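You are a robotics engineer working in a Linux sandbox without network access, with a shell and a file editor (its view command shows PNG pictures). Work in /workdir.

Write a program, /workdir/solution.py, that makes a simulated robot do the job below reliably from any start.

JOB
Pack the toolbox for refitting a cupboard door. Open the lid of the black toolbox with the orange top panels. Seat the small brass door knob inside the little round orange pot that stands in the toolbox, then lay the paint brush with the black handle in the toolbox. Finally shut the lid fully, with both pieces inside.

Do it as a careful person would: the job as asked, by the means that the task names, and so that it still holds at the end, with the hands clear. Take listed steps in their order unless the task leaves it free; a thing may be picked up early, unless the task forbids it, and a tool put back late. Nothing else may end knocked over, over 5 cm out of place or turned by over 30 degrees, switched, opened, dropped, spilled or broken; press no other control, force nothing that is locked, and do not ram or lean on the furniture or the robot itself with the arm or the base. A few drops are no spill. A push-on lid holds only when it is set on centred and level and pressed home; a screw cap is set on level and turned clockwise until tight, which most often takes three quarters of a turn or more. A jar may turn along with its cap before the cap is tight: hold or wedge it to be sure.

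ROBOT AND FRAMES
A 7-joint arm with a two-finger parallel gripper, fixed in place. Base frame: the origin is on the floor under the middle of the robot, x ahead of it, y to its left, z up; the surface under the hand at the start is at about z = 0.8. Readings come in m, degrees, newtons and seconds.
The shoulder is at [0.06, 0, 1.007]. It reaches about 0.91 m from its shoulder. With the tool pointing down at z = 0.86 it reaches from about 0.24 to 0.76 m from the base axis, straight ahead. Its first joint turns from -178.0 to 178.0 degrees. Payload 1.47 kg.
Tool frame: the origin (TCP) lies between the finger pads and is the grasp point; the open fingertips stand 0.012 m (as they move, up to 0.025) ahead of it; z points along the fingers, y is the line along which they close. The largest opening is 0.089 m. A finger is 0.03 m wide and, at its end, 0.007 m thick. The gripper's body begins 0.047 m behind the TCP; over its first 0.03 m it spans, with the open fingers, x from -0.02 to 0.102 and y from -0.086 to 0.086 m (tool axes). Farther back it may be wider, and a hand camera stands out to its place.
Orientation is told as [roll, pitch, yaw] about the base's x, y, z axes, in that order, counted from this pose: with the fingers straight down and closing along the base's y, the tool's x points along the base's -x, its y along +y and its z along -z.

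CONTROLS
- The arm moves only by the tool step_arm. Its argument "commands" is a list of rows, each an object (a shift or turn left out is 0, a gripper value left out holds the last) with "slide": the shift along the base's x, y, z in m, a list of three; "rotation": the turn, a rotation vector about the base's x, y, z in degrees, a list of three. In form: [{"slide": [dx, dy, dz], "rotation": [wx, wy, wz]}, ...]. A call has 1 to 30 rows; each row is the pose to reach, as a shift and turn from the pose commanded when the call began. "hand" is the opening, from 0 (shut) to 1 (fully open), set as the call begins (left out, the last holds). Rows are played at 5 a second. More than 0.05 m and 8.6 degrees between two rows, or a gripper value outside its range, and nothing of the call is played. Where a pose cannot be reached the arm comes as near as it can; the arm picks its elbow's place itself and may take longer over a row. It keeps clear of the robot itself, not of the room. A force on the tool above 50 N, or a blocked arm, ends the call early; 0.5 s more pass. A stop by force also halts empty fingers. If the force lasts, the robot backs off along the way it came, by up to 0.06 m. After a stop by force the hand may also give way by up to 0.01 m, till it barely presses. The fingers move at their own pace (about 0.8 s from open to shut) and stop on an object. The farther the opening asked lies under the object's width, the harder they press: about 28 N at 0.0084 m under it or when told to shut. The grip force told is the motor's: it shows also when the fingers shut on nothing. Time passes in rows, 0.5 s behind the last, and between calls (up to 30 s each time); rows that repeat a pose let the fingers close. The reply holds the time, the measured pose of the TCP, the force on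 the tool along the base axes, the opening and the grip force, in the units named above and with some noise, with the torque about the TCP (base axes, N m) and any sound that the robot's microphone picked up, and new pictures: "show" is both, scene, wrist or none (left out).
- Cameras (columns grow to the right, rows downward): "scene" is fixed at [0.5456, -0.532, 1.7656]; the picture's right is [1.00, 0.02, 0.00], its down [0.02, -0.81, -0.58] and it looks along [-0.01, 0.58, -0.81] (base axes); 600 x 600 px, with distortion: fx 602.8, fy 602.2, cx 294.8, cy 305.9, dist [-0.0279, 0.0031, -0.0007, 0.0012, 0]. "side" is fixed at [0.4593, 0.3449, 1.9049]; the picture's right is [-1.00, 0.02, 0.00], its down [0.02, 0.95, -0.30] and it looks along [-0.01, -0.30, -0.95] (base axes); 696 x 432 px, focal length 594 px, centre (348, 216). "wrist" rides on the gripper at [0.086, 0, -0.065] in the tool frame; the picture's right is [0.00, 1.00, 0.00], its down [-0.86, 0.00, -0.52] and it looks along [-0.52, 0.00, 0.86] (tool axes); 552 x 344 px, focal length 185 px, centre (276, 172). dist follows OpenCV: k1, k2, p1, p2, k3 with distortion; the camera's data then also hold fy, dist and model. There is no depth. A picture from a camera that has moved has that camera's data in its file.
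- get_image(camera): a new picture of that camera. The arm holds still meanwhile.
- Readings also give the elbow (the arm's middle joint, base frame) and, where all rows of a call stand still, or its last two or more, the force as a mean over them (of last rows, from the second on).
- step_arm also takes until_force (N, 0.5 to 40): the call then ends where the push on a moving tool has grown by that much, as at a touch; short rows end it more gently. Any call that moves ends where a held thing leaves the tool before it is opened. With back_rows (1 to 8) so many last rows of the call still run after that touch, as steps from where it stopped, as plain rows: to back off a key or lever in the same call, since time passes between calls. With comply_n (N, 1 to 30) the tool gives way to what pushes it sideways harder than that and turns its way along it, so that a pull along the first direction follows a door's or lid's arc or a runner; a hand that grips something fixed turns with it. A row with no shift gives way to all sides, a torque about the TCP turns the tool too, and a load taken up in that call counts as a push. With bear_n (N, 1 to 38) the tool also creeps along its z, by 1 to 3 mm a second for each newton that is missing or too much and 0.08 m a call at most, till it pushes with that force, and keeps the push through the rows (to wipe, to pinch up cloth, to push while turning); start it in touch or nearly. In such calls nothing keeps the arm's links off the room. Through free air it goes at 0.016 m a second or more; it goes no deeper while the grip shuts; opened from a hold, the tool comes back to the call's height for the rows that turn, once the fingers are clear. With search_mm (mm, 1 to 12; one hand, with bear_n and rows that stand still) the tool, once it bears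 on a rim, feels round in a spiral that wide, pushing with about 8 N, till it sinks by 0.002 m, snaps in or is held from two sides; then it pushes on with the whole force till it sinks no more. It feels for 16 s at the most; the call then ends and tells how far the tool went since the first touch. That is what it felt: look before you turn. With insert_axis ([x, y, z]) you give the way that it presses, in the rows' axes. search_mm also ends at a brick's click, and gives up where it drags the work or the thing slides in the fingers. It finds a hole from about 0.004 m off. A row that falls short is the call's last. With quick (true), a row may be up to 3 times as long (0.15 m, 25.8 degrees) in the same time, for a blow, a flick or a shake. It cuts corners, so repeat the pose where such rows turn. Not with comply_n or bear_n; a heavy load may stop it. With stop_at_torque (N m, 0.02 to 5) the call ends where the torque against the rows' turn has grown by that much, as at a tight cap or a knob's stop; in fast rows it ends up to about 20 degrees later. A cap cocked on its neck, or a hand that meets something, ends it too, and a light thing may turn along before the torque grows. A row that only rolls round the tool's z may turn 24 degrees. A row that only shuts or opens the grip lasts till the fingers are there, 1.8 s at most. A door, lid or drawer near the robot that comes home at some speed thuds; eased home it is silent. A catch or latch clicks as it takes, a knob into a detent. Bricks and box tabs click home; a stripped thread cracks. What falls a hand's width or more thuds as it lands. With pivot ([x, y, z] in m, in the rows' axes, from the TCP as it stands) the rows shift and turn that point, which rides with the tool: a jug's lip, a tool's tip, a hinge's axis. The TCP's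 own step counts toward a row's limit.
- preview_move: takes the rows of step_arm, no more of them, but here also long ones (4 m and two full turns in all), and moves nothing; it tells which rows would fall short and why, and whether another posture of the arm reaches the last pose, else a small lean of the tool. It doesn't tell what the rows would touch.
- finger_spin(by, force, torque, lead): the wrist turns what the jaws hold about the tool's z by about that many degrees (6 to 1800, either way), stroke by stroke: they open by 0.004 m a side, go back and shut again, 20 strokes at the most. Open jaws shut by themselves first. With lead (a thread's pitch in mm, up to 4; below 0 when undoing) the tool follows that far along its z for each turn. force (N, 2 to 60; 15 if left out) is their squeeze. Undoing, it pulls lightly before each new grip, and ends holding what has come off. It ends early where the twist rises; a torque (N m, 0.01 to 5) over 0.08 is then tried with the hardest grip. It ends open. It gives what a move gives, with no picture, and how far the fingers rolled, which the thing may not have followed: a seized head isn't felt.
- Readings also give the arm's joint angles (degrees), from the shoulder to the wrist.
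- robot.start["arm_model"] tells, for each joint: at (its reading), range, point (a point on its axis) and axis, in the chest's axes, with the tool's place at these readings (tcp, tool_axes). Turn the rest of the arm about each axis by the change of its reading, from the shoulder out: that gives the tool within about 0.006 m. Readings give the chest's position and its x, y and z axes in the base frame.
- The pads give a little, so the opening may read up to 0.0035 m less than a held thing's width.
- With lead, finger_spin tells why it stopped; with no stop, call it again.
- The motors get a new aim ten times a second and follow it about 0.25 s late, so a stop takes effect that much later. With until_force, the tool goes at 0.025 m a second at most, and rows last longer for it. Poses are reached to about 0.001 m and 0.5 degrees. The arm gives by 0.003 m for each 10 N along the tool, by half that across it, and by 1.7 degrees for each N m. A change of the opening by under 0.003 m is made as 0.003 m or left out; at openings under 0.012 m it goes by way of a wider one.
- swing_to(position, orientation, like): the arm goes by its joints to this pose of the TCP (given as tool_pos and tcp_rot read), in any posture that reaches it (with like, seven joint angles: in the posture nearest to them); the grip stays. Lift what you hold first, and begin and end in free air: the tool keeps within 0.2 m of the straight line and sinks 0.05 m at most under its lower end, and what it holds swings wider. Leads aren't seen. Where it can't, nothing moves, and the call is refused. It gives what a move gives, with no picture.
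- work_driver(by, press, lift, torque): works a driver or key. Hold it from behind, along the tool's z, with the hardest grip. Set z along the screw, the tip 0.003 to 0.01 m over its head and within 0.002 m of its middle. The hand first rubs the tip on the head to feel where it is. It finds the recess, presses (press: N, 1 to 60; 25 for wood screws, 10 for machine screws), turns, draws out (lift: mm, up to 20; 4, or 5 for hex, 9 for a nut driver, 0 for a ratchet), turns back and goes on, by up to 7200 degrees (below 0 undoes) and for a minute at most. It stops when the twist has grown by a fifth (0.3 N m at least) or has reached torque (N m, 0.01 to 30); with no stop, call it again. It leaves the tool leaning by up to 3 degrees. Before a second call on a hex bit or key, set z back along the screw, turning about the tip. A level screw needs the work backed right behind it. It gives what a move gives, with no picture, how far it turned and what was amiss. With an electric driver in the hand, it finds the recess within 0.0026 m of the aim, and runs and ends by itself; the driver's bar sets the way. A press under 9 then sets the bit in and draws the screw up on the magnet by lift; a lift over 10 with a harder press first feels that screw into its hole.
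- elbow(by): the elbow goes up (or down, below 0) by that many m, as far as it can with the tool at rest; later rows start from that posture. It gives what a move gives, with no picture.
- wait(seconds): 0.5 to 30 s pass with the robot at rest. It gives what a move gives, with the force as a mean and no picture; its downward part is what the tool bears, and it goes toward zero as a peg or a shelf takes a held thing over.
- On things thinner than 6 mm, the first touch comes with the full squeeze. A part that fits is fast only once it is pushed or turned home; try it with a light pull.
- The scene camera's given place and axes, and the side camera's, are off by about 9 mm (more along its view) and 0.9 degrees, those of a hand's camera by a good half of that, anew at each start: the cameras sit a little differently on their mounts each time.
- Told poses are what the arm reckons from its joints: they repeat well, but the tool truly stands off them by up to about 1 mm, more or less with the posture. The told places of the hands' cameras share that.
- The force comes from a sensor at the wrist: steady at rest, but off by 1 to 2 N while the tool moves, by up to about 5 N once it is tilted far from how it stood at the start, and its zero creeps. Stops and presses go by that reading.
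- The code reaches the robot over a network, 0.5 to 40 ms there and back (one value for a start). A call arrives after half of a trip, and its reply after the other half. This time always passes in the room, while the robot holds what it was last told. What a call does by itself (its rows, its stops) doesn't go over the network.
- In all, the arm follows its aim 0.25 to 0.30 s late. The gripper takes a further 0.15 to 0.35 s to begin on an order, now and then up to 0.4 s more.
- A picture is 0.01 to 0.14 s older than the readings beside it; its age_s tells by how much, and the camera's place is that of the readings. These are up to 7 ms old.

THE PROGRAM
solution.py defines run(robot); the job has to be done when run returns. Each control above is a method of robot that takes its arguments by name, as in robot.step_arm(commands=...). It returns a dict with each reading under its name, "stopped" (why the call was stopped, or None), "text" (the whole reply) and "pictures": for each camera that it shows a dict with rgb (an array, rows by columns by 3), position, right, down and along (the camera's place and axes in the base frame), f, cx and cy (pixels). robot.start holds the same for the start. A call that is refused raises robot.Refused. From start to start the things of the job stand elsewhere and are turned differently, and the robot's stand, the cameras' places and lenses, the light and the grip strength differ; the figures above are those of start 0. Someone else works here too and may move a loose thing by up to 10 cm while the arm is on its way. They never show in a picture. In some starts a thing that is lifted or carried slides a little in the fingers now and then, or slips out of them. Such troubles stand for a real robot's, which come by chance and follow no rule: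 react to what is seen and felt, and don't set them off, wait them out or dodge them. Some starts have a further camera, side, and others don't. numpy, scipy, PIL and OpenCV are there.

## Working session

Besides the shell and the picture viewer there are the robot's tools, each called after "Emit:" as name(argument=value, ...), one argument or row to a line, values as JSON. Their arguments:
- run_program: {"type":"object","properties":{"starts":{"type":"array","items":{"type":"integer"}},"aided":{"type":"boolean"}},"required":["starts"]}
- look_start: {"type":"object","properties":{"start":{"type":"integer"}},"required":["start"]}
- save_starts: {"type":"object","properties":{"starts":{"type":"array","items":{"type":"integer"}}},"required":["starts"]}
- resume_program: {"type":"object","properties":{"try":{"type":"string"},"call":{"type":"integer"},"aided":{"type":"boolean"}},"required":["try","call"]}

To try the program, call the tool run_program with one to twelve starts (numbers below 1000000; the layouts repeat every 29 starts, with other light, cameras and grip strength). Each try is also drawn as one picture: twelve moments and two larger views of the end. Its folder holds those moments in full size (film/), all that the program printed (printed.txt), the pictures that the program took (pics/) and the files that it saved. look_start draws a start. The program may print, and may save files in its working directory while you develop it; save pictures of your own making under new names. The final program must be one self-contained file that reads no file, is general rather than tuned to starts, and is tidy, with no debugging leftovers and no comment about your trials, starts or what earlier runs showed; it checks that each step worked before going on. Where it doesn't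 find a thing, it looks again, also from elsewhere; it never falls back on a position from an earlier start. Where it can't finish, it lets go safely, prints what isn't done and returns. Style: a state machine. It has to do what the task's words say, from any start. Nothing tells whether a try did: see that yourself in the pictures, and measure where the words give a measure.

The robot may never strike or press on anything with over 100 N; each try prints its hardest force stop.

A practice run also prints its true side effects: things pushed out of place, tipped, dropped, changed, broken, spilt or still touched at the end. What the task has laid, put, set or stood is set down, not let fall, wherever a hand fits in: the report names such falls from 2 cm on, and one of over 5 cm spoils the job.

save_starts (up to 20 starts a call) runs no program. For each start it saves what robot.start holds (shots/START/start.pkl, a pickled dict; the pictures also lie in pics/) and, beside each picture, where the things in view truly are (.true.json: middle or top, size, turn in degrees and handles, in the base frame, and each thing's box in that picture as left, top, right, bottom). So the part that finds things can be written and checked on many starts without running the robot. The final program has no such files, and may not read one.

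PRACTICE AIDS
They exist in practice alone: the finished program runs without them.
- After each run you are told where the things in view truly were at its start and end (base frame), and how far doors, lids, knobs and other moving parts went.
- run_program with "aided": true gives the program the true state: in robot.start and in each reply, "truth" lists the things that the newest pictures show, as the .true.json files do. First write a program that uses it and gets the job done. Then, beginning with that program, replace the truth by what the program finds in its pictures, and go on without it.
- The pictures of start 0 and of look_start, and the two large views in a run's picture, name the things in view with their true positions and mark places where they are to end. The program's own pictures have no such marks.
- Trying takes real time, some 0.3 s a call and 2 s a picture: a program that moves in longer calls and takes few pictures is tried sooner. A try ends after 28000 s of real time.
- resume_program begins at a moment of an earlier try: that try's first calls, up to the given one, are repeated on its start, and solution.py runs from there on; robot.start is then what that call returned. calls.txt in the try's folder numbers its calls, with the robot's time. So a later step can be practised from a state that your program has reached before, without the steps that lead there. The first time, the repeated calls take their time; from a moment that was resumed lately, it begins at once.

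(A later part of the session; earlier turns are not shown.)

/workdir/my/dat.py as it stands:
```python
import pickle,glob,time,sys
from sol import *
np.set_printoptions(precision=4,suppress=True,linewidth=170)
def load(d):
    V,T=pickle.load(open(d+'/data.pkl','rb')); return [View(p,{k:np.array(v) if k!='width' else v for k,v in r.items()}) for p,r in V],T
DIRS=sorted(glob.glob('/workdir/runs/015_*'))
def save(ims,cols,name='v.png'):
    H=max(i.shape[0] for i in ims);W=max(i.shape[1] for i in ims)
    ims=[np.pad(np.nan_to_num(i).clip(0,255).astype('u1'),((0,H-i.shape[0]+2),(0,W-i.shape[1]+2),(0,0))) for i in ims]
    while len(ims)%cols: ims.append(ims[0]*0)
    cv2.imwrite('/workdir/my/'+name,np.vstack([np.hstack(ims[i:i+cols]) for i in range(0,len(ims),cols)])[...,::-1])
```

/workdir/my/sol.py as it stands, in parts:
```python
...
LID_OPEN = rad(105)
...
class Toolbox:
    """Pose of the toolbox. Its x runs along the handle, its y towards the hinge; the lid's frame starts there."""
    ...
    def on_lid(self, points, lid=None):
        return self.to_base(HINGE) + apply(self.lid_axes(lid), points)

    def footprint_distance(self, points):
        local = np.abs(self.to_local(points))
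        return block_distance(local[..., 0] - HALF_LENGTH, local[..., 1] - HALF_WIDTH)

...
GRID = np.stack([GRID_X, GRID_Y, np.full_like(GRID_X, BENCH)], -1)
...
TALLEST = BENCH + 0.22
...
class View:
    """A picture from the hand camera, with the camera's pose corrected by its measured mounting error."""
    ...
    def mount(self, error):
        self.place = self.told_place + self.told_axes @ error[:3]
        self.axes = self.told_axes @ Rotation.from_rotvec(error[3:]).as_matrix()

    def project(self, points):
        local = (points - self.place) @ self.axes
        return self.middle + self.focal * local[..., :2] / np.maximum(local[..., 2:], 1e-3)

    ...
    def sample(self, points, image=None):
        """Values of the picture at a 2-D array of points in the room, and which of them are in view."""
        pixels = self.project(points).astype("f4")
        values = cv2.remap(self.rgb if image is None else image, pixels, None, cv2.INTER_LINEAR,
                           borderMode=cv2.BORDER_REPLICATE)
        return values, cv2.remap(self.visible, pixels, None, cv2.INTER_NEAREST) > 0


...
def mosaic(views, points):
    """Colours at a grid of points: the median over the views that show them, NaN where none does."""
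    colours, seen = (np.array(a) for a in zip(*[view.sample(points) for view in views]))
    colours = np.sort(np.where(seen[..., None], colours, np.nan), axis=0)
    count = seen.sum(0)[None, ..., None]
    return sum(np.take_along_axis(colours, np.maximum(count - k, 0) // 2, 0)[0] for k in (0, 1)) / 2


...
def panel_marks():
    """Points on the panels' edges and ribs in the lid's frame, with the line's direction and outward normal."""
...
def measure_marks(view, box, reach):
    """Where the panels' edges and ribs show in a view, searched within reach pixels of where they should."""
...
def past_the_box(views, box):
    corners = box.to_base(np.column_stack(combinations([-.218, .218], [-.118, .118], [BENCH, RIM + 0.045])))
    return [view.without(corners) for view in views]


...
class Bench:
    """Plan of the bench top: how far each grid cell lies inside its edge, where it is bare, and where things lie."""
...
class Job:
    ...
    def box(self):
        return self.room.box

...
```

Emit:
run_program(
  starts=[59,61,62,63,64,65,67,68,69,70,71,72],
  aided=true,
)

```text
start 59: the program ran to its end; ended at 114 s after 80 calls; force stops 0; side effects: none; picture: runs/016_start59/film.png
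truly, at the start (base frame, m): toolbox lid middle [0.798, -0.053, 0.935], turned to -0.0 degrees (shut 0.0, open 105.0); cupboard knob middle [0.373, 0.373, 0.817], turned 18.0 degrees; back box middle [0.803, 0.072, 0.828], turned 0.0 degrees; paint brush middle [0.455, -0.041, 0.808], turned -88.0 degrees; toolbox middle [0.798, -0.053, 0.857], turned 90.0 degrees; stirring stick middle [0.34, 0.105, 0.803], turned -109.0 degrees; stirring stick middle [0.304, 0.117, 0.803], turned -109.0 degrees
truly, at the end (base frame, m): toolbox lid middle [0.801, -0.052, 0.935], turned to -0.0 degrees (shut 0.0, open 105.0); cupboard knob middle [0.373, 0.373, 0.817], turned 18.0 degrees; back box middle [0.806, 0.073, 0.828], turned 0.0 degrees; paint brush middle [0.455, -0.041, 0.808], turned -88.0 degrees; toolbox middle [0.801, -0.052, 0.857], turned 90.0 degrees; paint brush middle [0.52, -0.051, 0.808], turned -93.0 degrees; paper strip middle [0.493, -0.03, 0.8], its own corners [[0.561, 0.14, 0.8], [0.426, 0.14, 0.8], [0.425, -0.2, 0.8], [0.56, -0.2, 0.8]], 100% lying open; ultrasonic bath start button middle [0.77, 0.313, 0.881], slid to -0.0 (shut 0.0, open 0.004)
truly, parts that move: toolbox lid turns from 0 (shut) to 105 (open) degrees: -0 at the start, -0 to 105 on the way, -0 at the end; ultrasonic bath start button slides from 0 (shut) to 4 (open) mm: -0 at the start, -0 to -0 on the way, -0 at the end
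154 s real, 114 sim

start 61: the program ran to its end; ended at 109 s after 78 calls; force stops 0; side effects: none; picture: runs/016_start61/film.png
truly, at the start (base frame, m): toolbox lid middle [0.456, -0.179, 0.935], turned to -0.0 degrees (shut 0.0, open 105.0); cupboard knob middle [0.441, -0.715, 0.817], turned 102.0 degrees; paint brush middle [0.698, -0.427, 0.808], turned 47.0 degrees; toolbox middle [0.456, -0.179, 0.857], turned 10.0 degrees; ultrasonic bath plug middle [-0.02, -0.433, 0.93], turned 45.0 degrees; ultrasonic bath start button middle [0.224, -0.455, 0.881], slid to -0.0 (shut 0.0, open 0.004); ultrasonic bath middle [0.159, -0.506, 0.855], turned 45.0 degrees; ultrasonic bath cord middle [0.025, -0.46, 0.827]
truly, at the end (base frame, m): toolbox lid middle [0.456, -0.179, 0.935], turned to -0.0 degrees (shut 0.0, open 105.0); cupboard knob middle [0.441, -0.715, 0.817], turned 102.0 degrees; paint brush middle [0.698, -0.427, 0.808], turned 47.0 degrees; toolbox middle [0.456, -0.178, 0.857], turned 10.0 degrees; paint brush middle [0.658, -0.373, 0.808], turned 42.0 degrees; paper strip middle [0.663, -0.408, 0.8], its own corners [[0.495, -0.48, 0.8], [0.59, -0.575, 0.8], [0.831, -0.335, 0.8], [0.735, -0.24, 0.8]], 100% lying open; ultrasonic bath start button middle [0.224, -0.455, 0.881], slid to -0.0 (shut 0.0, open 0.004)
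truly, parts that move: toolbox lid turns from 0 (shut) to 105 (open) degrees: -0 at the start, -0 to 105 on the way, -0 at the end; ultrasonic bath start button slides from 0 (shut) to 4 (open) mm: -0 at the start, -0 to -0 on the way, -0 at the end; fuse tester switch turns from 0 (shut) to 56 (open) degrees: -0 at the start, -0 to -0 on the way, -0 at the end
143 s real, 109 sim

start 62: the program ran to its end; ended at 105 s after 79 calls; force stops 0; side effects: none; picture: runs/016_start62/film.png
truly, at the start (base frame, m): toolbox lid middle [0.823, -0.092, 0.935], turned to -0.0 degrees (shut 0.0, open 105.0); cupboard knob middle [0.372, 0.298, 0.817], turned -173.0 degrees; paint brush middle [0.455, -0.041, 0.808], turned -88.0 degrees; toolbox middle [0.823, -0.092, 0.857], turned 164.0 degrees; paint kettle middle [0.317, -0.12, 0.843], turned 180.0 degrees
truly, at the end (base frame, m): toolbox lid middle [0.823, -0.092, 0.935], turned to -0.0 degrees (shut 0.0, open 105.0); cupboard knob middle [0.372, 0.298, 0.817], turned -173.0 degrees; paint brush middle [0.455, -0.041, 0.808], turned -88.0 degrees; toolbox middle [0.823, -0.092, 0.857], turned 164.0 degrees; paint brush middle [0.52, -0.051, 0.808], turned -93.0 degrees; paper strip middle [0.493, -0.03, 0.8], its own corners [[0.561, 0.14, 0.8], [0.426, 0.14, 0.8], [0.425, -0.2, 0.8], [0.56, -0.2, 0.8]], 100% lying open; ultrasonic bath start button middle [0.77, 0.313, 0.881], slid to -0.0 (shut 0.0, open 0.004)
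truly, parts that move: toolbox lid turns from 0 (shut) to 105 (open) degrees: -0 at the start, -0 to 105 on the way, -0 at the end; ultrasonic bath start button slides from 0 (shut) to 4 (open) mm: -0 at the start, -0 to -0 on the way, -0 at the end
144 s real, 105 sim

start 63: the program ran to its end; ended at 115 s after 82 calls; force stops 0; side effects: none; picture: runs/016_start63/film.png
truly, at the start (base frame, m): toolbox lid middle [0.72, 0.047, 0.935], turned to -0.0 degrees (shut 0.0, open 105.0); cupboard knob middle [0.281, 0.301, 0.817], turned -49.0 degrees; paint brush middle [0.445, 0.041, 0.808], turned 93.0 degrees; toolbox middle [0.72, 0.047, 0.857], turned 94.0 degrees; paint kettle middle [0.317, -0.12, 0.843], turned 180.0 degrees; stirring stick middle [0.34, 0.105, 0.803], turned -109.0 degrees; paper sheet middle [0.315, 0.075, 0.8], its own corners [[0.387, 0.192, 0.8], [0.201, 0.153, 0.8], [0.242, -0.043, 0.8], [0.428, -0.003, 0.801]], 100% lying open; paper strip middle [0.493, -0.03, 0.8], its own corners [[0.561, 0.14, 0.8], [0.426, 0.14, 0.8], [0.425, -0.2, 0.8], [0.56, -0.2, 0.8]], 100% lying open; paint brush middle [0.52, -0.051, 0.808], turned -93.0 degrees
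truly, at the end (base frame, m): toolbox lid middle [0.72, 0.047, 0.935], turned to -0.0 degrees (shut 0.0, open 105.0); cupboard knob middle [0.281, 0.301, 0.817], turned -49.0 degrees; paint brush middle [0.445, 0.041, 0.808], turned 93.0 degrees; toolbox middle [0.72, 0.047, 0.857], turned 94.0 degrees; ultrasonic bath start button middle [0.77, 0.313, 0.881], slid to -0.0 (shut 0.0, open 0.004); paint brush middle [0.52, -0.051, 0.808], turned -93.0 degrees; paper strip middle [0.493, -0.03, 0.8], its own corners [[0.561, 0.14, 0.8], [0.426, 0.14, 0.8], [0.425, -0.2, 0.8], [0.56, -0.2, 0.8]], 100% lying open; ultrasonic bath middle [0.78, 0.395, 0.855], turned -90.0 degrees; stirring stick middle [0.34, 0.105, 0.803], turned -109.0 degrees; finished tray middle [0.52, 0.41, 0.82], turned -90.0 degrees
truly, parts that move: toolbox lid turns from 0 (shut) to 105 (open) degrees: -0 at the start, -0 to 105 on the way, -0 at the end; ultrasonic bath start button slides from 0 (shut) to 4 (open) mm: -0 at the start, -0 to -0 on the way, -0 at the end; fuse tester switch turns from 0 (shut) to 56 (open) degrees: -0 at the start, -0 to -0 on the way, -0 at the end; hot air station switch turns from 0 (shut) to 56 (open) degrees: -0 at the start, -0 to -0 on the way, -0 at the end
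155 s real, 115 sim

start 64: the program ran to its end; ended at 110 s after 78 calls; force stops 0; side effects: none; picture: runs/016_start64/film.png
truly, at the start (base frame, m): toolbox lid middle [0.357, -0.359, 0.935], turned to -0.0 degrees (shut 0.0, open 105.0); cupboard knob middle [0.799, -0.218, 0.817], turned -53.0 degrees; paint brush middle [0.649, -0.085, 0.808], turned -49.0 degrees; toolbox middle [0.357, -0.359, 0.857], turned -64.0 degrees
truly, at the end (base frame, m): toolbox lid middle [0.356, -0.359, 0.935], turned to -0.0 degrees (shut 0.0, open 105.0); cupboard knob middle [0.799, -0.218, 0.817], turned -53.0 degrees; paint brush middle [0.649, -0.085, 0.808], turned -49.0 degrees; toolbox middle [0.357, -0.359, 0.857], turned -64.0 degrees; ultrasonic bath start button middle [0.631, -0.518, 0.881], slid to -0.0 (shut 0.0, open 0.004); paint brush middle [0.55, -0.085, 0.808], turned 132.0 degrees; paper strip middle [0.585, -0.08, 0.8], its own corners [[0.657, -0.248, 0.8], [0.752, -0.153, 0.8], [0.512, 0.088, 0.8], [0.417, -0.007, 0.8]], 100% lying open
truly, parts that move: toolbox lid turns from 0 (shut) to 105 (open) degrees: -0 at the start, -0 to 105 on the way, -0 at the end; ultrasonic bath start button slides from 0 (shut) to 4 (open) mm: -0 at the start, -0 to -0 on the way, -0 at the end
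150 s real, 110 sim

start 65: the program ran to its end; ended at 111 s after 82 calls; force stops 0; side effects: none; picture: runs/016_start65/film.png
truly, at the start (base frame, m): toolbox lid middle [0.377, -0.323, 0.935], turned to -0.0 degrees (shut 0.0, open 105.0); cupboard knob middle [0.814, -0.298, 0.817], turned 127.0 degrees; paint brush middle [0.604, -0.045, 0.808], turned 137.0 degrees; toolbox middle [0.377, -0.323, 0.857], turned -98.0 degrees
truly, at the end (base frame, m): toolbox lid middle [0.376, -0.323, 0.935], turned to -0.0 degrees (shut 0.0, open 105.0); cupboard knob middle [0.814, -0.298, 0.817], turned 127.0 degrees; paint brush middle [0.604, -0.045, 0.808], turned 137.0 degrees; toolbox middle [0.376, -0.323, 0.857], turned -98.0 degrees; paint brush middle [0.55, -0.084, 0.808], turned 132.0 degrees; paper strip middle [0.585, -0.08, 0.8], its own corners [[0.657, -0.248, 0.8], [0.753, -0.153, 0.8], [0.512, 0.088, 0.8], [0.417, -0.007, 0.8]], 100% lying open; ultrasonic bath start button middle [0.631, -0.518, 0.881], slid to -0.0 (shut 0.0, open 0.004)
truly, parts that move: toolbox lid turns from 0 (shut) to 105 (open) degrees: -0 at the start, -0 to 105 on the way, -0 at the end; ultrasonic bath start button slides from 0 (shut) to 4 (open) mm: -0 at the start, -0 to -0 on the way, -0 at the end
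146 s real, 111 sim

start 67: the program ran to its end; ended at 112 s after 80 calls; force stops 0; side effects: none; picture: runs/016_start67/film.png
truly, at the start (base frame, m): toolbox lid middle [0.821, -0.069, 0.935], turned to -0.0 degrees (shut 0.0, open 105.0); cupboard knob middle [0.298, 0.324, 0.817], turned 88.0 degrees; paint brush middle [0.455, -0.041, 0.808], turned -88.0 degrees; toolbox middle [0.821, -0.068, 0.857], turned 40.0 degrees; paint kettle middle [0.317, -0.12, 0.843], turned 180.0 degrees
truly, at the end (base frame, m): toolbox lid middle [0.82, -0.068, 0.935], turned to -0.0 degrees (shut 0.0, open 105.0); cupboard knob middle [0.298, 0.324, 0.817], turned 88.0 degrees; paint brush middle [0.455, -0.041, 0.808], turned -88.0 degrees; toolbox middle [0.82, -0.068, 0.857], turned 40.0 degrees; paint brush middle [0.52, -0.051, 0.808], turned -93.0 degrees; paper strip middle [0.493, -0.03, 0.8], its own corners [[0.561, 0.14, 0.8], [0.426, 0.14, 0.8], [0.425, -0.2, 0.8], [0.56, -0.2, 0.8]], 100% lying open; ultrasonic bath start button middle [0.77, 0.313, 0.881], slid to -0.0 (shut 0.0, open 0.004)
truly, parts that move: toolbox lid turns from 0 (shut) to 105 (open) degrees: -0 at the start, -0 to 105 on the way, -0 at the end; ultrasonic bath start button slides from 0 (shut) to 4 (open) mm: -0 at the start, -0 to -0 on the way, -0 at the end; fuse tester switch turns from 0 (shut) to 56 (open) degrees: -0 at the start, -0 to -0 on the way, -0 at the end
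151 s real, 112 sim

start 68: the program ran to its end; ended at 108 s after 79 calls; force stops 0; side effects: none; picture: runs/016_start68/film.png
truly, at the start (base frame, m): toolbox lid middle [0.43, 0.33, 0.935], turned to -0.0 degrees (shut 0.0, open 105.0); cupboard knob middle [0.863, -0.028, 0.817], turned -139.0 degrees; back box middle [0.46, 0.451, 0.828], turned -12.0 degrees; paint brush middle [0.805, 0.308, 0.808], turned 94.0 degrees; toolbox middle [0.43, 0.33, 0.857], turned 78.0 degrees
truly, at the end (base frame, m): toolbox lid middle [0.431, 0.33, 0.935], turned to -0.0 degrees (shut 0.0, open 105.0); cupboard knob middle [0.863, -0.028, 0.817], turned -139.0 degrees; back box middle [0.461, 0.452, 0.828], turned -12.0 degrees; paint brush middle [0.805, 0.308, 0.808], turned 94.0 degrees; toolbox middle [0.431, 0.331, 0.857], turned 78.0 degrees; ultrasonic bath start button middle [0.48, 0.037, 0.881], slid to -0.0 (shut 0.0, open 0.004); paint brush middle [0.729, 0.401, 0.808], turned 87.0 degrees; paper strip middle [0.757, 0.38, 0.8], its own corners [[0.689, 0.21, 0.8], [0.824, 0.21, 0.8], [0.824, 0.55, 0.8], [0.69, 0.55, 0.8]], 100% lying open; ultrasonic bath middle [0.47, -0.045, 0.855], turned 90.0 degrees
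truly, parts that move: toolbox lid turns from 0 (shut) to 105 (open) degrees: -0 at the start, -0 to 105 on the way, -0 at the end; ultrasonic bath start button slides from 0 (shut) to 4 (open) mm: -0 at the start, -0 to -0 on the way, -0 at the end; fuse tester switch turns from 0 (shut) to 56 (open) degrees: -0 at the start, -0 to -0 on the way, -0 at the end; hot air station switch turns from 0 (shut) to 56 (open) degrees: -0 at the start, -0 to -0 on the way, -0 at the end; hot air station heat dial turns from 0 (shut) to 180 (open) degrees: 0 at the start, 0 to 0 on the way, 0 at the end; tag printer print button slides from 0 (shut) to 4 (open) mm: -0 at the start, -0 to -0 on the way, -0 at the end; tag printer lid turns from 0 (shut) to 100 (open) degrees: -0 at the start, -0 to -0 on the way, -0 at the end
149 s real, 108 sim

start 69: the program ran to its end; ended at 75 s after 61 calls; force stops 0; side effects: none; picture: runs/016_start69/film.png
truly, at the start (base frame, m): toolbox lid middle [0.455, 0.173, 0.935], turned to -0.0 degrees (shut 0.0, open 105.0); cupboard knob middle [0.914, -0.182, 0.817], turned -31.0 degrees; paint brush middle [0.804, 0.306, 0.808], turned -89.0 degrees; toolbox middle [0.455, 0.173, 0.857], turned 111.0 degrees; ultrasonic bath start button middle [0.48, -0.163, 0.881], slid to -0.0 (shut 0.0, open 0.004); ultrasonic bath plug middle [0.292, -0.32, 0.93], turned 90.0 degrees
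truly, at the end (base frame, m): toolbox lid middle [0.304, 0.115, 1.022], turned to 105.0 degrees (shut 0.0, open 105.0); cupboard knob middle [0.914, -0.182, 0.817], turned -31.0 degrees; back box middle [0.415, 0.291, 0.828], turned 21.0 degrees; paint brush middle [0.804, 0.306, 0.808], turned -89.0 degrees; toolbox middle [0.455, 0.173, 0.857], turned 111.0 degrees; cross screwdriver middle [0.48, 0.108, 0.821], turned 111.0 degrees; ultrasonic bath start button middle [0.48, -0.163, 0.881], slid to -0.0 (shut 0.0, open 0.004); ultrasonic bath plug middle [0.292, -0.32, 0.93], turned 90.0 degrees
truly, parts that move: toolbox lid turns from 0 (shut) to 105 (open) degrees: -0 at the start, -0 to 105 on the way, 105 at the end; ultrasonic bath start button slides from 0 (shut) to 4 (open) mm: -0 at the start, -0 to -0 on the way, -0 at the end; fuse tester switch turns from 0 (shut) to 56 (open) degrees: -0 at the start, -0 to -0 on the way, -0 at the end; hot air station switch turns from 0 (shut) to 56 (open) degrees: -0 at the start, -0 to -0 on the way, -0 at the end; hot air station heat dial turns from 0 (shut) to 180 (open) degrees: 0 at the start, 0 to 0 on the way, 0 at the end
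inspect no clear route for the arm
101 s real, 75 sim

start 70: the program ran to its end; ended at 115 s after 80 calls; force stops 0; side effects: none; picture: runs/016_start70/film.png
truly, at the start (base frame, m): toolbox lid middle [0.731, -0.072, 0.935], turned to -0.0 degrees (shut 0.0, open 105.0); cupboard knob middle [0.404, 0.161, 0.817], turned -138.0 degrees; paint brush middle [0.446, -0.179, 0.808], turned -87.0 degrees; toolbox middle [0.731, -0.072, 0.857], turned 100.0 degrees; stirring stick middle [0.268, 0.029, 0.803], turned -107.0 degrees; stirring stick middle [0.304, 0.017, 0.803], turned -109.0 degrees; stirring stick middle [0.34, 0.005, 0.803], turned -109.0 degrees; finished tray middle [0.52, 0.31, 0.82], turned -90.0 degrees; paper sheet middle [0.315, -0.025, 0.8], its own corners [[0.387, 0.092, 0.8], [0.201, 0.053, 0.8], [0.242, -0.143, 0.8], [0.428, -0.103, 0.801]], 100% lying open
truly, at the end (base frame, m): toolbox lid middle [0.731, -0.072, 0.935], turned to -0.0 degrees (shut 0.0, open 105.0); cupboard knob middle [0.404, 0.161, 0.817], turned -138.0 degrees; paint brush middle [0.446, -0.179, 0.808], turned -87.0 degrees; toolbox middle [0.731, -0.072, 0.857], turned 100.0 degrees; paint brush middle [0.52, -0.151, 0.808], turned -93.0 degrees; ultrasonic bath start button middle [0.77, 0.213, 0.881], slid to -0.0 (shut 0.0, open 0.004); paper strip middle [0.493, -0.13, 0.8], its own corners [[0.561, 0.04, 0.8], [0.426, 0.04, 0.8], [0.425, -0.3, 0.8], [0.56, -0.3, 0.8]], 100% lying open; ultrasonic bath middle [0.78, 0.295, 0.855], turned -90.0 degrees
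truly, parts that move: toolbox lid turns from 0 (shut) to 105 (open) degrees: -0 at the start, -0 to 105 on the way, -0 at the end; ultrasonic bath start button slides from 0 (shut) to 4 (open) mm: -0 at the start, -0 to -0 on the way, -0 at the end; fuse tester switch turns from 0 (shut) to 56 (open) degrees: -0 at the start, -0 to -0 on the way, -0 at the end
155 s real, 115 sim

start 71: the program ran to its end; ended at 110 s after 78 calls; force stops 0; side effects: none; picture: runs/016_start71/film.png
truly, at the start (base frame, m): toolbox lid middle [0.456, -0.256, 0.935], turned to -0.0 degrees (shut 0.0, open 105.0); cupboard knob middle [0.838, -0.188, 0.817], turned 172.0 degrees; paint brush middle [0.687, 0.033, 0.808], turned -41.0 degrees; toolbox middle [0.456, -0.255, 0.857], turned -68.0 degrees
truly, at the end (base frame, m): toolbox lid middle [0.456, -0.255, 0.935], turned to -0.0 degrees (shut 0.0, open 105.0); cupboard knob middle [0.838, -0.188, 0.817], turned 172.0 degrees; paint brush middle [0.687, 0.033, 0.808], turned -41.0 degrees; toolbox middle [0.456, -0.255, 0.857], turned -68.0 degrees; paint brush middle [0.657, -0.049, 0.808], turned 132.0 degrees; paper strip middle [0.691, -0.045, 0.8], its own corners [[0.763, -0.213, 0.8], [0.859, -0.117, 0.8], [0.618, 0.123, 0.8], [0.523, 0.028, 0.8]], 100% lying open; ultrasonic bath start button middle [0.737, -0.483, 0.881], slid to -0.0 (shut 0.0, open 0.004)
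truly, parts that move: toolbox lid turns from 0 (shut) to 105 (open) degrees: -0 at the start, -0 to 105 on the way, -0 at the end; ultrasonic bath start button slides from 0 (shut) to 4 (open) mm: -0 at the start, -0 to -0 on the way, -0 at the end
144 s real, 110 sim

start 72: the program ran to its end; ended at 110 s after 78 calls; force stops 0; side effects: none; picture: runs/016_start72/film.png
truly, at the start (base frame, m): toolbox lid middle [0.6, -0.021, 0.935], turned to -0.0 degrees (shut 0.0, open 105.0); cupboard knob middle [0.62, -0.629, 0.817], turned 161.0 degrees; paint brush middle [0.839, -0.286, 0.808], turned 47.0 degrees; toolbox middle [0.6, -0.021, 0.857], turned 4.0 degrees; ultrasonic bath start button middle [0.366, -0.313, 0.881], slid to -0.0 (shut 0.0, open 0.004); ultrasonic bath plug middle [0.122, -0.291, 0.93], turned 45.0 degrees; ultrasonic bath middle [0.301, -0.364, 0.855], turned 45.0 degrees
truly, at the end (base frame, m): toolbox lid middle [0.6, -0.021, 0.935], turned to -0.0 degrees (shut 0.0, open 105.0); cupboard knob middle [0.62, -0.629, 0.817], turned 161.0 degrees; paint brush middle [0.839, -0.286, 0.808], turned 47.0 degrees; toolbox middle [0.6, -0.021, 0.857], turned 4.0 degrees; paint brush middle [0.8, -0.232, 0.808], turned 42.0 degrees; ultrasonic bath start button middle [0.366, -0.313, 0.881], slid to -0.0 (shut 0.0, open 0.004); paper strip middle [0.804, -0.266, 0.8], its own corners [[0.636, -0.338, 0.8], [0.731, -0.434, 0.8], [0.972, -0.194, 0.8], [0.877, -0.098, 0.8]], 100% lying open
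truly, parts that move: toolbox lid turns from 0 (shut) to 105 (open) degrees: -0 at the start, -0 to 105 on the way, -0 at the end; ultrasonic bath start button slides from 0 (shut) to 4 (open) mm: -0 at the start, -0 to -0 on the way, -0 at the end; fuse tester switch turns from 0 (shut) to 56 (open) degrees: -0 at the start, -0 to -0 on the way, -0 at the end; hot air station switch turns from 0 (shut) to 56 (open) degrees: -0 at the start, -0 to -0 on the way, -0 at the end; hot air station heat dial turns from 0 (shut) to 180 (open) degrees: 0 at the start, 0 to 0 on the way, 0 at the end
144 s real, 110 sim
```

```bash
cd /workdir/my; cat >> dat.py <<'E'
def load2(d):
    D=pickle.load(open(d+'/data.pkl','rb')); V=[]
    for st,p,r,t in D['shots']:
        p=dict(p); p['rgb']=cv2.imdecode(p['rgb'],1); v=View(p,{k:np.array(x) if k!='width' else x for k,x in r.items()}); v.mount(D['mount']); v.state=st; v.reading=r; v.truth=t; V.append(v)
    return V,D
def truths(V):
    T={}
    for v in V:
        for t in v.truth or []:
            T.setdefault(t['name'],[])
            if not any(np.linalg.norm(np.subtract(u['centre'],t['centre']))<.02 for u in T[t['name']]): T[t['name']].append(t)
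    return T
def runs(n): return sorted(glob.glob('/workdir/runs/%03d_*'%n))
E
for d in ../runs/016_*; do echo $d $(grep -h "grip\| fit\|REFUSED\|heard" $d/log.txt | sed 's/array//g' | cut -c1-90| tr -s ' ' | tr '\n' '|'); done; grep -v photo ../runs/016_start59/log.txt | cut -c1-150; python - <<'E'
from dat import *
ims=[]
for d in runs(16):
    V,D=load2(d)
    ims+=[cv2.resize(255*(v.rgb/255)**.7,None,fx=.75,fy=.75,interpolation=cv2.INTER_AREA) for v in V if v.state=='inspect']
save(ims[:16],4)
E
```

```text
../runs/016_start59 grip [ 0. 180. -15. -25. 0.] 0.3866363192285631|standoff fit None|after fit None|standoff fit None| #78 t112 step_arm 1 {'hand': 0.303} [ 0.822 -0.056 0.994] w0.0273 F [-0.6 -0.5 -0.2] h|after fit None|
../runs/016_start61 grip [ 0. 0. -15. 0. 0.] 0.12481215980400104|standoff fit None|after fit None|standoff fit None| #75 t106 step_arm 21 {'until_force': 22} [ 0.465 -0.207 0.99 ] w0.0160 F [-2.6 -2.3 1.|after fit None|
../runs/016_start62 grip [ 0. 180. 30. 0. 0.] 0.22738007389738563|standoff fit (([ 0.304, -0.209, -0. ]), ([0.361, 0. ]))|after fit (([ 0.546, -2.549, 0.411]), ([ 1.174, 104.747]))|standoff fit (([1.006, 0.741, 0.551]), ([ -0.212, 104.66 ]))| #76 t102 step_arm 21 {'until_force': 22} [ 0.825 -0.061 0.988] w0.0160 F [-1.9 -0.6 -3.|after fit (([ 0.391, -0.204, 0.456]), ([0.274, 0.181]))|
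../runs/016_start63 grip [ 0. 0. -30. -25. -20.] 0.5263022932421748|standoff fit None|after fit None| #73 swing_to REFUSED it found no way there; nothing moved|standoff fit None| #79 t112 step_arm 21 {'until_force': 22} [0.745 0.056 0.986] w0.0161 F [ 1.2 0.8 -0.6] |after fit None|
../runs/016_start64 grip [ 0. 0. 30. 0. 20.] 0.33720142109531087|standoff fit (([-0.132, 0.124, 0. ]), ([-0.02, 0. ]))|after fit (([-4.012, 0.153, 0.246]), ([ 1.289, 104.848]))|standoff fit None|after fit None|
../runs/016_start65 grip [ 0. 0. 64. 0. 0.] 1.1267892576708252|standoff fit (([ 0.674, -2.614, 0. ]), ([0.145, 0. ]))|after fit (([4.054, 7.314, 1.109]), ([ 0.46 , 104.313]))|standoff fit None| #79 t109 step_arm 21 {'until_force': 22} [ 0.348 -0.306 0.982] w0.0161 F [ 3.5 -2.6 -5.|after fit (([ 0.815, -1.007, 1.472]), ([-0.105, 0.587]))|
../runs/016_start67 grip [ 0. 0. 15. -25. 0.] 0.26848482814917346|standoff fit None|after fit None|standoff fit None|after fit None|
../runs/016_start68 grip [0. 0. 0. 0. 0.] 0.11094149175253015|standoff fit None|after fit None|standoff fit None|after fit None|
../runs/016_start69 grip [ 0. 180. 0. -25. 54.] 2.046876874030592|standoff fit None|after fit None|
../runs/016_start70 grip [ 0. 180. -15. -25. 0.] 0.271139864367027|standoff fit None|after fit None|standoff fit None|after fit None|
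../runs/016_start71 grip [ 0. 0. 54. 0. 0.] 0.6113547509878224|standoff fit (([ 0.823, -1.52 , 0. ]), ([-0.105, 0. ]))|after fit (([ 1.117, -1.619, 0.216]), ([ -0.364, 104.867]))|standoff fit (([ 1.17 , -1.229, 0.153]), ([ -0.327, 104.906]))| #75 t107 step_arm 21 {'until_force': 22} [ 0.423 -0.255 0.984] w0.0161 F [ 1.4 0.1 -3.|after fit (([ 0.644, -1.726, -0.293]), ([-0.021, -0.117]))|
../runs/016_start72 grip [ 0. 0. 15. 0. 0.] 0.16371664140686382|standoff fit None|after fit None|standoff fit None| #75 t108 step_arm 21 {'until_force': 22} [ 0.599 -0.051 0.989] w0.0155 F [-1.4 0.7 -3.|after fit None|
STATE survey
STATE open_lid
grip [  0. 180. -15. -25.   0.] 0.3866363192285631
  #48 t50 step_arm 1 {'hand': 0.303} [0.737 0.037 1.119] w0.0265 F [ 1.5  0.9 -0.3] 
standoff fit None
  #51 t53 step_arm 1 {} [ 0.809 -0.066  1.019] w0.0265 F [-0.5 -0.5 -0.2] 
  #52 t55 step_arm 2 {'until_force': 10} [ 0.822 -0.056  0.988] w0.0265 F [-0.7 -0.3 -0.2] 
  #53 t56 step_arm 1 {'hand': 0.124} [ 0.822 -0.056  0.988] w0.0160 F [-0.1 -0.4 -0.2] 
  #54 t68 step_arm 21 {'until_force': 22} [ 0.577 -0.056  1.041] w0.0160 F [-2.6  0.2  2.8] 
  #55 t70 step_arm 1 {'hand': 0.303} [ 0.578 -0.056  1.042] w0.0265 F [-0.3 -1.3 -1. ] 
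  #56 t71 step_arm 2 {} [ 0.544 -0.065  1.029] w0.0265 F [-0.6 -1.1 -1. ] 
after fit None
STATE inspect
  #58 t73 step_arm 1 {'hand': 1.0} [ 0.545 -0.065  1.029] w0.0888 F [-0.3 -1.2 -1.1] 
STATE shut_lid
  #67 t86 step_arm 1 {'hand': 0.303} [0.753 0.004 1.02 ] w0.0273 F [-0.5 -0.4 -0.2] 
standoff fit None
  #74 t94 step_arm 1 {} [ 0.545 -0.064  1.029] w0.0273 F [-0.5 -1.4 -1.1] 
  #75 t97 step_arm 2 {'until_force': 10} [ 0.578 -0.057  1.037] w0.0273 F [-0.5 -1.3 -1.3] 
  #76 t98 step_arm 1 {'hand': 0.124} [ 0.578 -0.056  1.038] w0.0155 F [-1.9 -1.3  2.1] 
  #77 t110 step_arm 21 {'until_force': 22} [ 0.823 -0.056  0.993] w0.0155 F [ 2.8  1.1 -0.1] 
  #78 t112 step_arm 1 {'hand': 0.303} [ 0.822 -0.056  0.994] w0.0273 F [-0.6 -0.5 -0.2]  heard: thud
  #79 t114 step_arm 1 {} [ 0.809 -0.064  1.012] w0.0273 F [-0.8 -0.8 -0.3] 
after fit None
```

View /workdir/my/v.png

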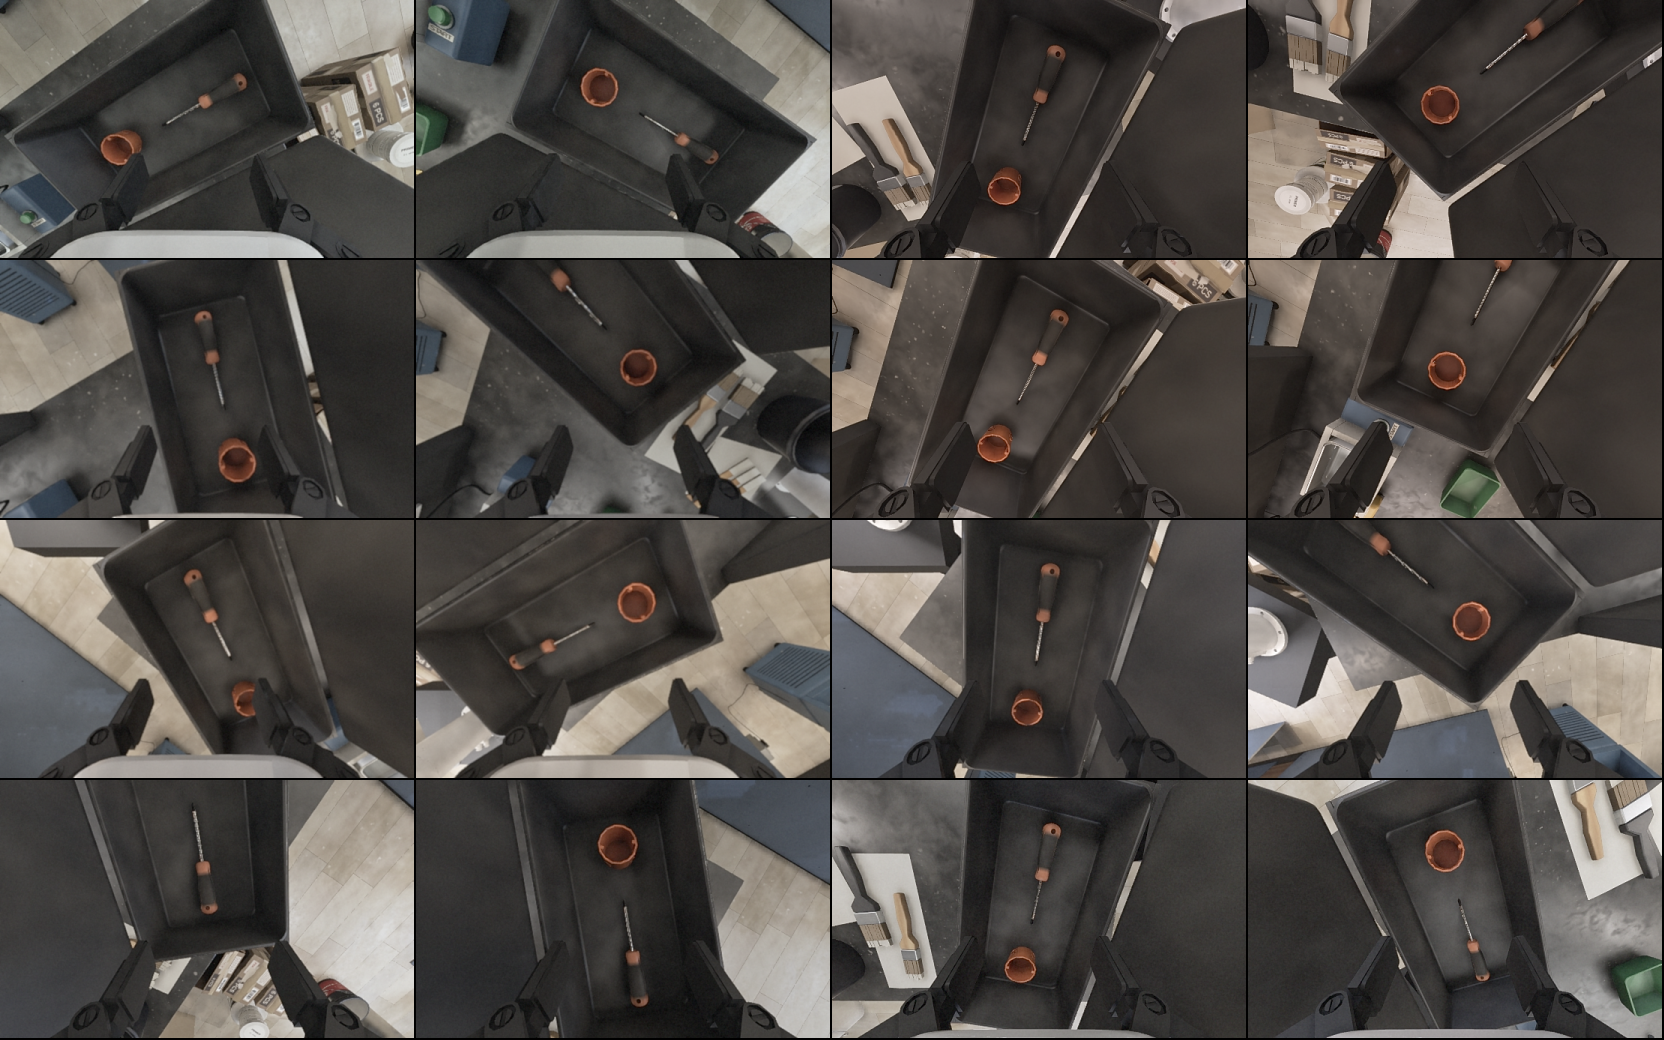

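```bash
cd /workdir/my; for d in ../runs/016_*; do echo $d; grep -h -A1 "until_force': 10\|until_force': 22" $d/log.txt | grep until | sed 's/.*} //' | tr -s ' ' | tr '\n' '|' ; echo; done; tail -8 ../runs/016_start59/calls.txt | cut -c1-400
```

```text
../runs/016_start59
[ 0.822 -0.056 0.988] w0.0265 F [-0.7 -0.3 -0.2] |[ 0.577 -0.056 1.041] w0.0160 F [-2.6 0.2 2.8] |[ 0.578 -0.057 1.037] w0.0273 F [-0.5 -1.3 -1.3] |[ 0.823 -0.056 0.993] w0.0155 F [ 2.8 1.1 -0.1] |
../runs/016_start61
[ 0.465 -0.207 0.989] w0.0272 F [-0.2 -0.4 0. ] |[0.422 0.041 1.037] w0.0157 F [ 2.4 -0.7 -2.1] |[0.422 0.04 1.038] w0.0269 F [1.5 0.7 0.1] |[ 0.465 -0.207 0.99 ] w0.0160 F [-2.6 -2.3 1.4] heard: thud|
../runs/016_start62
[ 0.825 -0.061 0.988] w0.0270 F [ 0.4 -0.3 -0.2] |[ 0.755 -0.301 1.038] w0.0160 F [ 1.2 -0.7 0.4] |[ 0.755 -0.3 1.038] w0.0270 F [-0.3 -0.2 0.1] |[ 0.825 -0.061 0.988] w0.0160 F [-1.9 -0.6 -3.2] heard: thud|
../runs/016_start63
[0.745 0.055 0.986] w0.0268 F [0. 0.1 0.1] |[0.502 0.039 1.034] w0.0161 F [-4.7 0.4 3.5] |[0.503 0.04 1.034] w0.0273 F [ 0. 0.1 -0.4] |[0.745 0.056 0.986] w0.0161 F [ 1.2 0.8 -0.6] heard: thud|
../runs/016_start64
[ 0.326 -0.366 0.988] w0.0263 F [ 0.1 -0.4 0.3] |[ 0.551 -0.254 1.043] w0.0159 F [ 1.6 -0.5 2.6] |[ 0.55 -0.254 1.043] w0.0263 F [-0.1 -0.3 0.3] |[ 0.326 -0.365 0.992] w0.0159 F [ 0.8 0.8 -2.1] |
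../runs/016_start65
[ 0.347 -0.306 0.981] w0.0273 F [ 0.9 -1. -2.1] |[ 0.589 -0.342 1.041] w0.0161 F [ 2. -1.7 -0.3] |[ 0.588 -0.342 1.039] w0.0267 F [ 0.4 -1.7 -2.9] |[ 0.348 -0.306 0.982] w0.0161 F [ 3.5 -2.6 -5.6] heard: thud|
../runs/016_start67
[ 0.833 -0.09 0.989] w0.0273 F [ 0.2 -0.5 0.5] |[0.677 0.101 1.038] w0.0161 F [-2.8 -1.3 3.4] |[0.678 0.1 1.037] w0.0267 F [ 0.5 -0.3 0.3] |[ 0.834 -0.09 0.988] w0.0155 F [ 1.2 -1.2 0. ] |
../runs/016_start68
[0.459 0.324 0.99 ] w0.0272 F [ 0.2 -0.1 -0.1] |[0.212 0.375 1.037] w0.0156 F [-0.3 0.2 -0.9] |[0.213 0.374 1.038] w0.0268 F [ 0.3 0.3 -0.1] |[0.46 0.324 0.992] w0.0156 F [-0.3 -0.3 -2.3] |
../runs/016_start69
[0.477 0.181 0.988] w0.0266 F [-0.2 -0.6 0.5] |[0.25 0.094 1.051] w0.0158 F [-1. -0.6 2.2] |
../runs/016_start70
[ 0.756 -0.072 0.989] w0.0267 F [-1.1 -0.5 0.4] |[ 0.514 -0.116 1.038] w0.0160 F [-1.6 2.5 0.1] |[ 0.515 -0.116 1.037] w0.0267 F [-0.4 -0.9 -0.3] |[ 0.756 -0.073 0.989] w0.0155 F [ 3. -1.9 0. ] |
../runs/016_start71
[ 0.423 -0.256 0.984] w0.0264 F [-0.5 -0.3 0.3] |[ 0.651 -0.162 1.039] w0.0161 F [0.3 0.5 1.2] |[ 0.65 -0.162 1.039] w0.0267 F [-0.6 -0.4 0.5] |[ 0.423 -0.255 0.984] w0.0161 F [ 1.4 0.1 -3.3] heard: thud|
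../runs/016_start72
[ 0.598 -0.052 0.99 ] w0.0265 F [0.1 0. 0.3] |[0.58 0.199 1.038] w0.0160 F [ 0.5 -1.7 -2.8] |[0.58 0.198 1.038] w0.0265 F [-0.3 -2.1 -2.7] |[ 0.599 -0.051 0.989] w0.0155 F [-1.4 0.7 -3.4] heard: thud|
73 93.6 s get_image
74 94.5 s step_arm
75 97.3 s step_arm
76 98.4 s step_arm
77 110.5 s step_arm
78 112.5 s step_arm
79 114.2 s step_arm
80 114.2 s get_image
```

```bash
cd /workdir/my; cat > t14.py <<'E'
from dat import *
ims=[]
for d in runs(16):
    V,D=load2(d); box=Toolbox(*D['box']); o=[]
    W=[v for v in V if v.state in('open_lid','shut_lid')]
    for v,lid in zip(W,[0,LID_OPEN,LID_OPEN,0]):
        box.lid=lid; l,p,n=measure_marks(v,box,7); g=((v.project(box.on_lid(l))-p)*n).sum(1)
        vis=v.sample(box.on_lid(panel_marks()[0])[None])[1].sum()
        o.append((int(vis),len(l),int((abs(g)<2).sum())))
    print(d[-2:],o)
    box.lid=0;v=W[0]; im=255*(v.rgb/255)**.7
    for x in v.project(box.on_lid(panel_marks()[0])): cv2.circle(im,tuple(x.clip(-999,999).astype(int)),2,(0,255,0),-1)
    ims.append(cv2.resize(im,None,fx=.7,fy=.7))
save(ims[:8],4)
E
python t14.py
```

```text
59 [(22, 13, 13), (25, 15, 1), (28, 14, 1), (22, 12, 10)]
61 [(28, 14, 14), (27, 13, 13), (27, 14, 14), (27, 14, 14)]
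62 [(38, 38, 38), (39, 39, 39), (38, 38, 37), (37, 37, 37)]
63 [(22, 8, 8), (25, 7, 7), (26, 9, 9), (21, 8, 8)]
64 [(37, 37, 37), (41, 40, 40), (30, 16, 16), (35, 17, 17)]
65 [(46, 46, 45), (46, 46, 31), (46, 46, 34), (46, 46, 45)]
67 [(21, 21, 21), (20, 20, 20), (20, 20, 20), (20, 20, 20)]
68 [(25, 22, 22), (24, 22, 20), (24, 23, 20), (24, 23, 20)]
69 [(22, 19, 18), (30, 10, 10)]
70 [(22, 12, 12), (28, 13, 13), (26, 13, 13), (23, 12, 12)]
71 [(46, 46, 46), (46, 46, 46), (46, 46, 46), (46, 46, 46)]
72 [(19, 19, 18), (21, 21, 21), (20, 20, 19), (20, 20, 20)]
```

View /workdir/my/v.png

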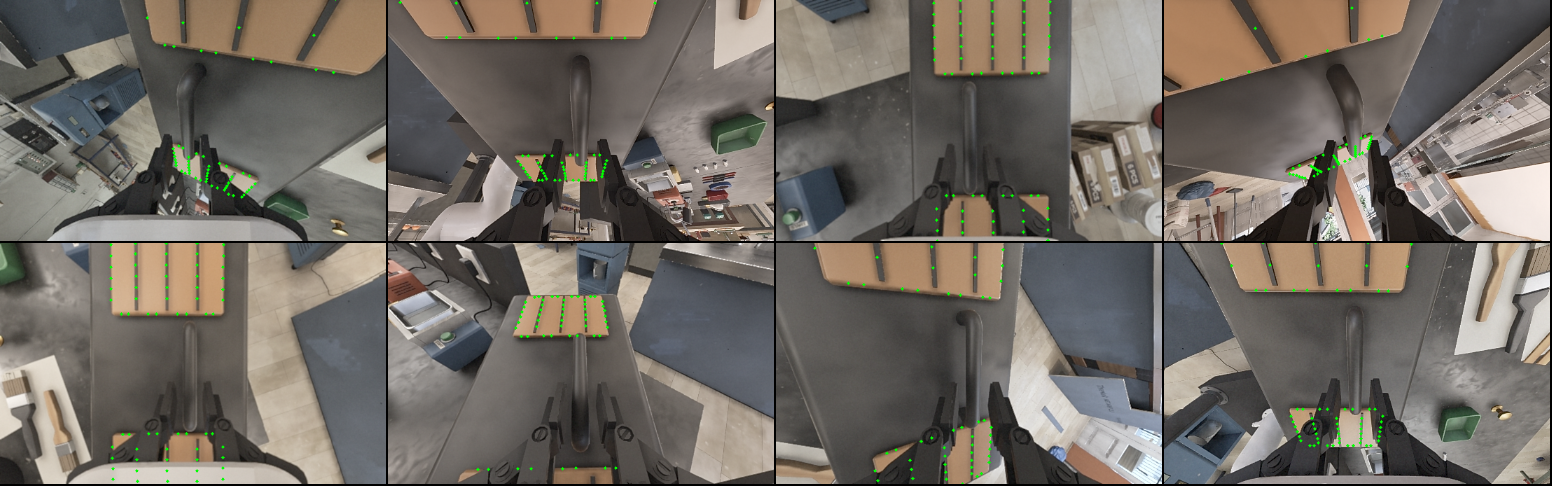

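```bash
cd /workdir/my; cat > t15.py <<'E'
from dat import *
ims=[]
for d in sum([runs(int(n)) for n in sys.argv[1:]],[]):
    V,D=load2(d); box=Toolbox(*D['box']); S=[v for v in V if v.state=='survey'][:19]
    b=Bench(S,box,D['grey']); W=past_the_box(S,box)
    im=255*(np.nan_to_num(mosaic(W,GRID))/255)**.7*np.where(b.depth>0,1,.55)[...,None]
    im[b.bare&(b.depth>0)]+=[0,0,50]; im[b.paper]=255; im[b.low]=[255,0,255]
    col=cv2.applyColorMap(((b.heights-.76)/.3*255).clip(0,255).astype('u1'),cv2.COLORMAP_TURBO)[...,::-1]; hi=(b.heights>.822); im[hi]=col[hi]; im[b.heights==TALLEST]=[60,0,0]
    im[abs(box.footprint_distance(GRID))<.005]=[255,255,0]
    im=cv2.resize(im[25:-35,55:].clip(0,255).astype('u1'),None,fx=2,fy=2,interpolation=cv2.INTER_NEAREST)
    cv2.putText(im,str(int(d.split('start')[1])%29),(5,20),0,.7,(255,255,255),2); ims.append(im)
save(ims,6)
E
python t15.py 16
```

```text
(no output)
```

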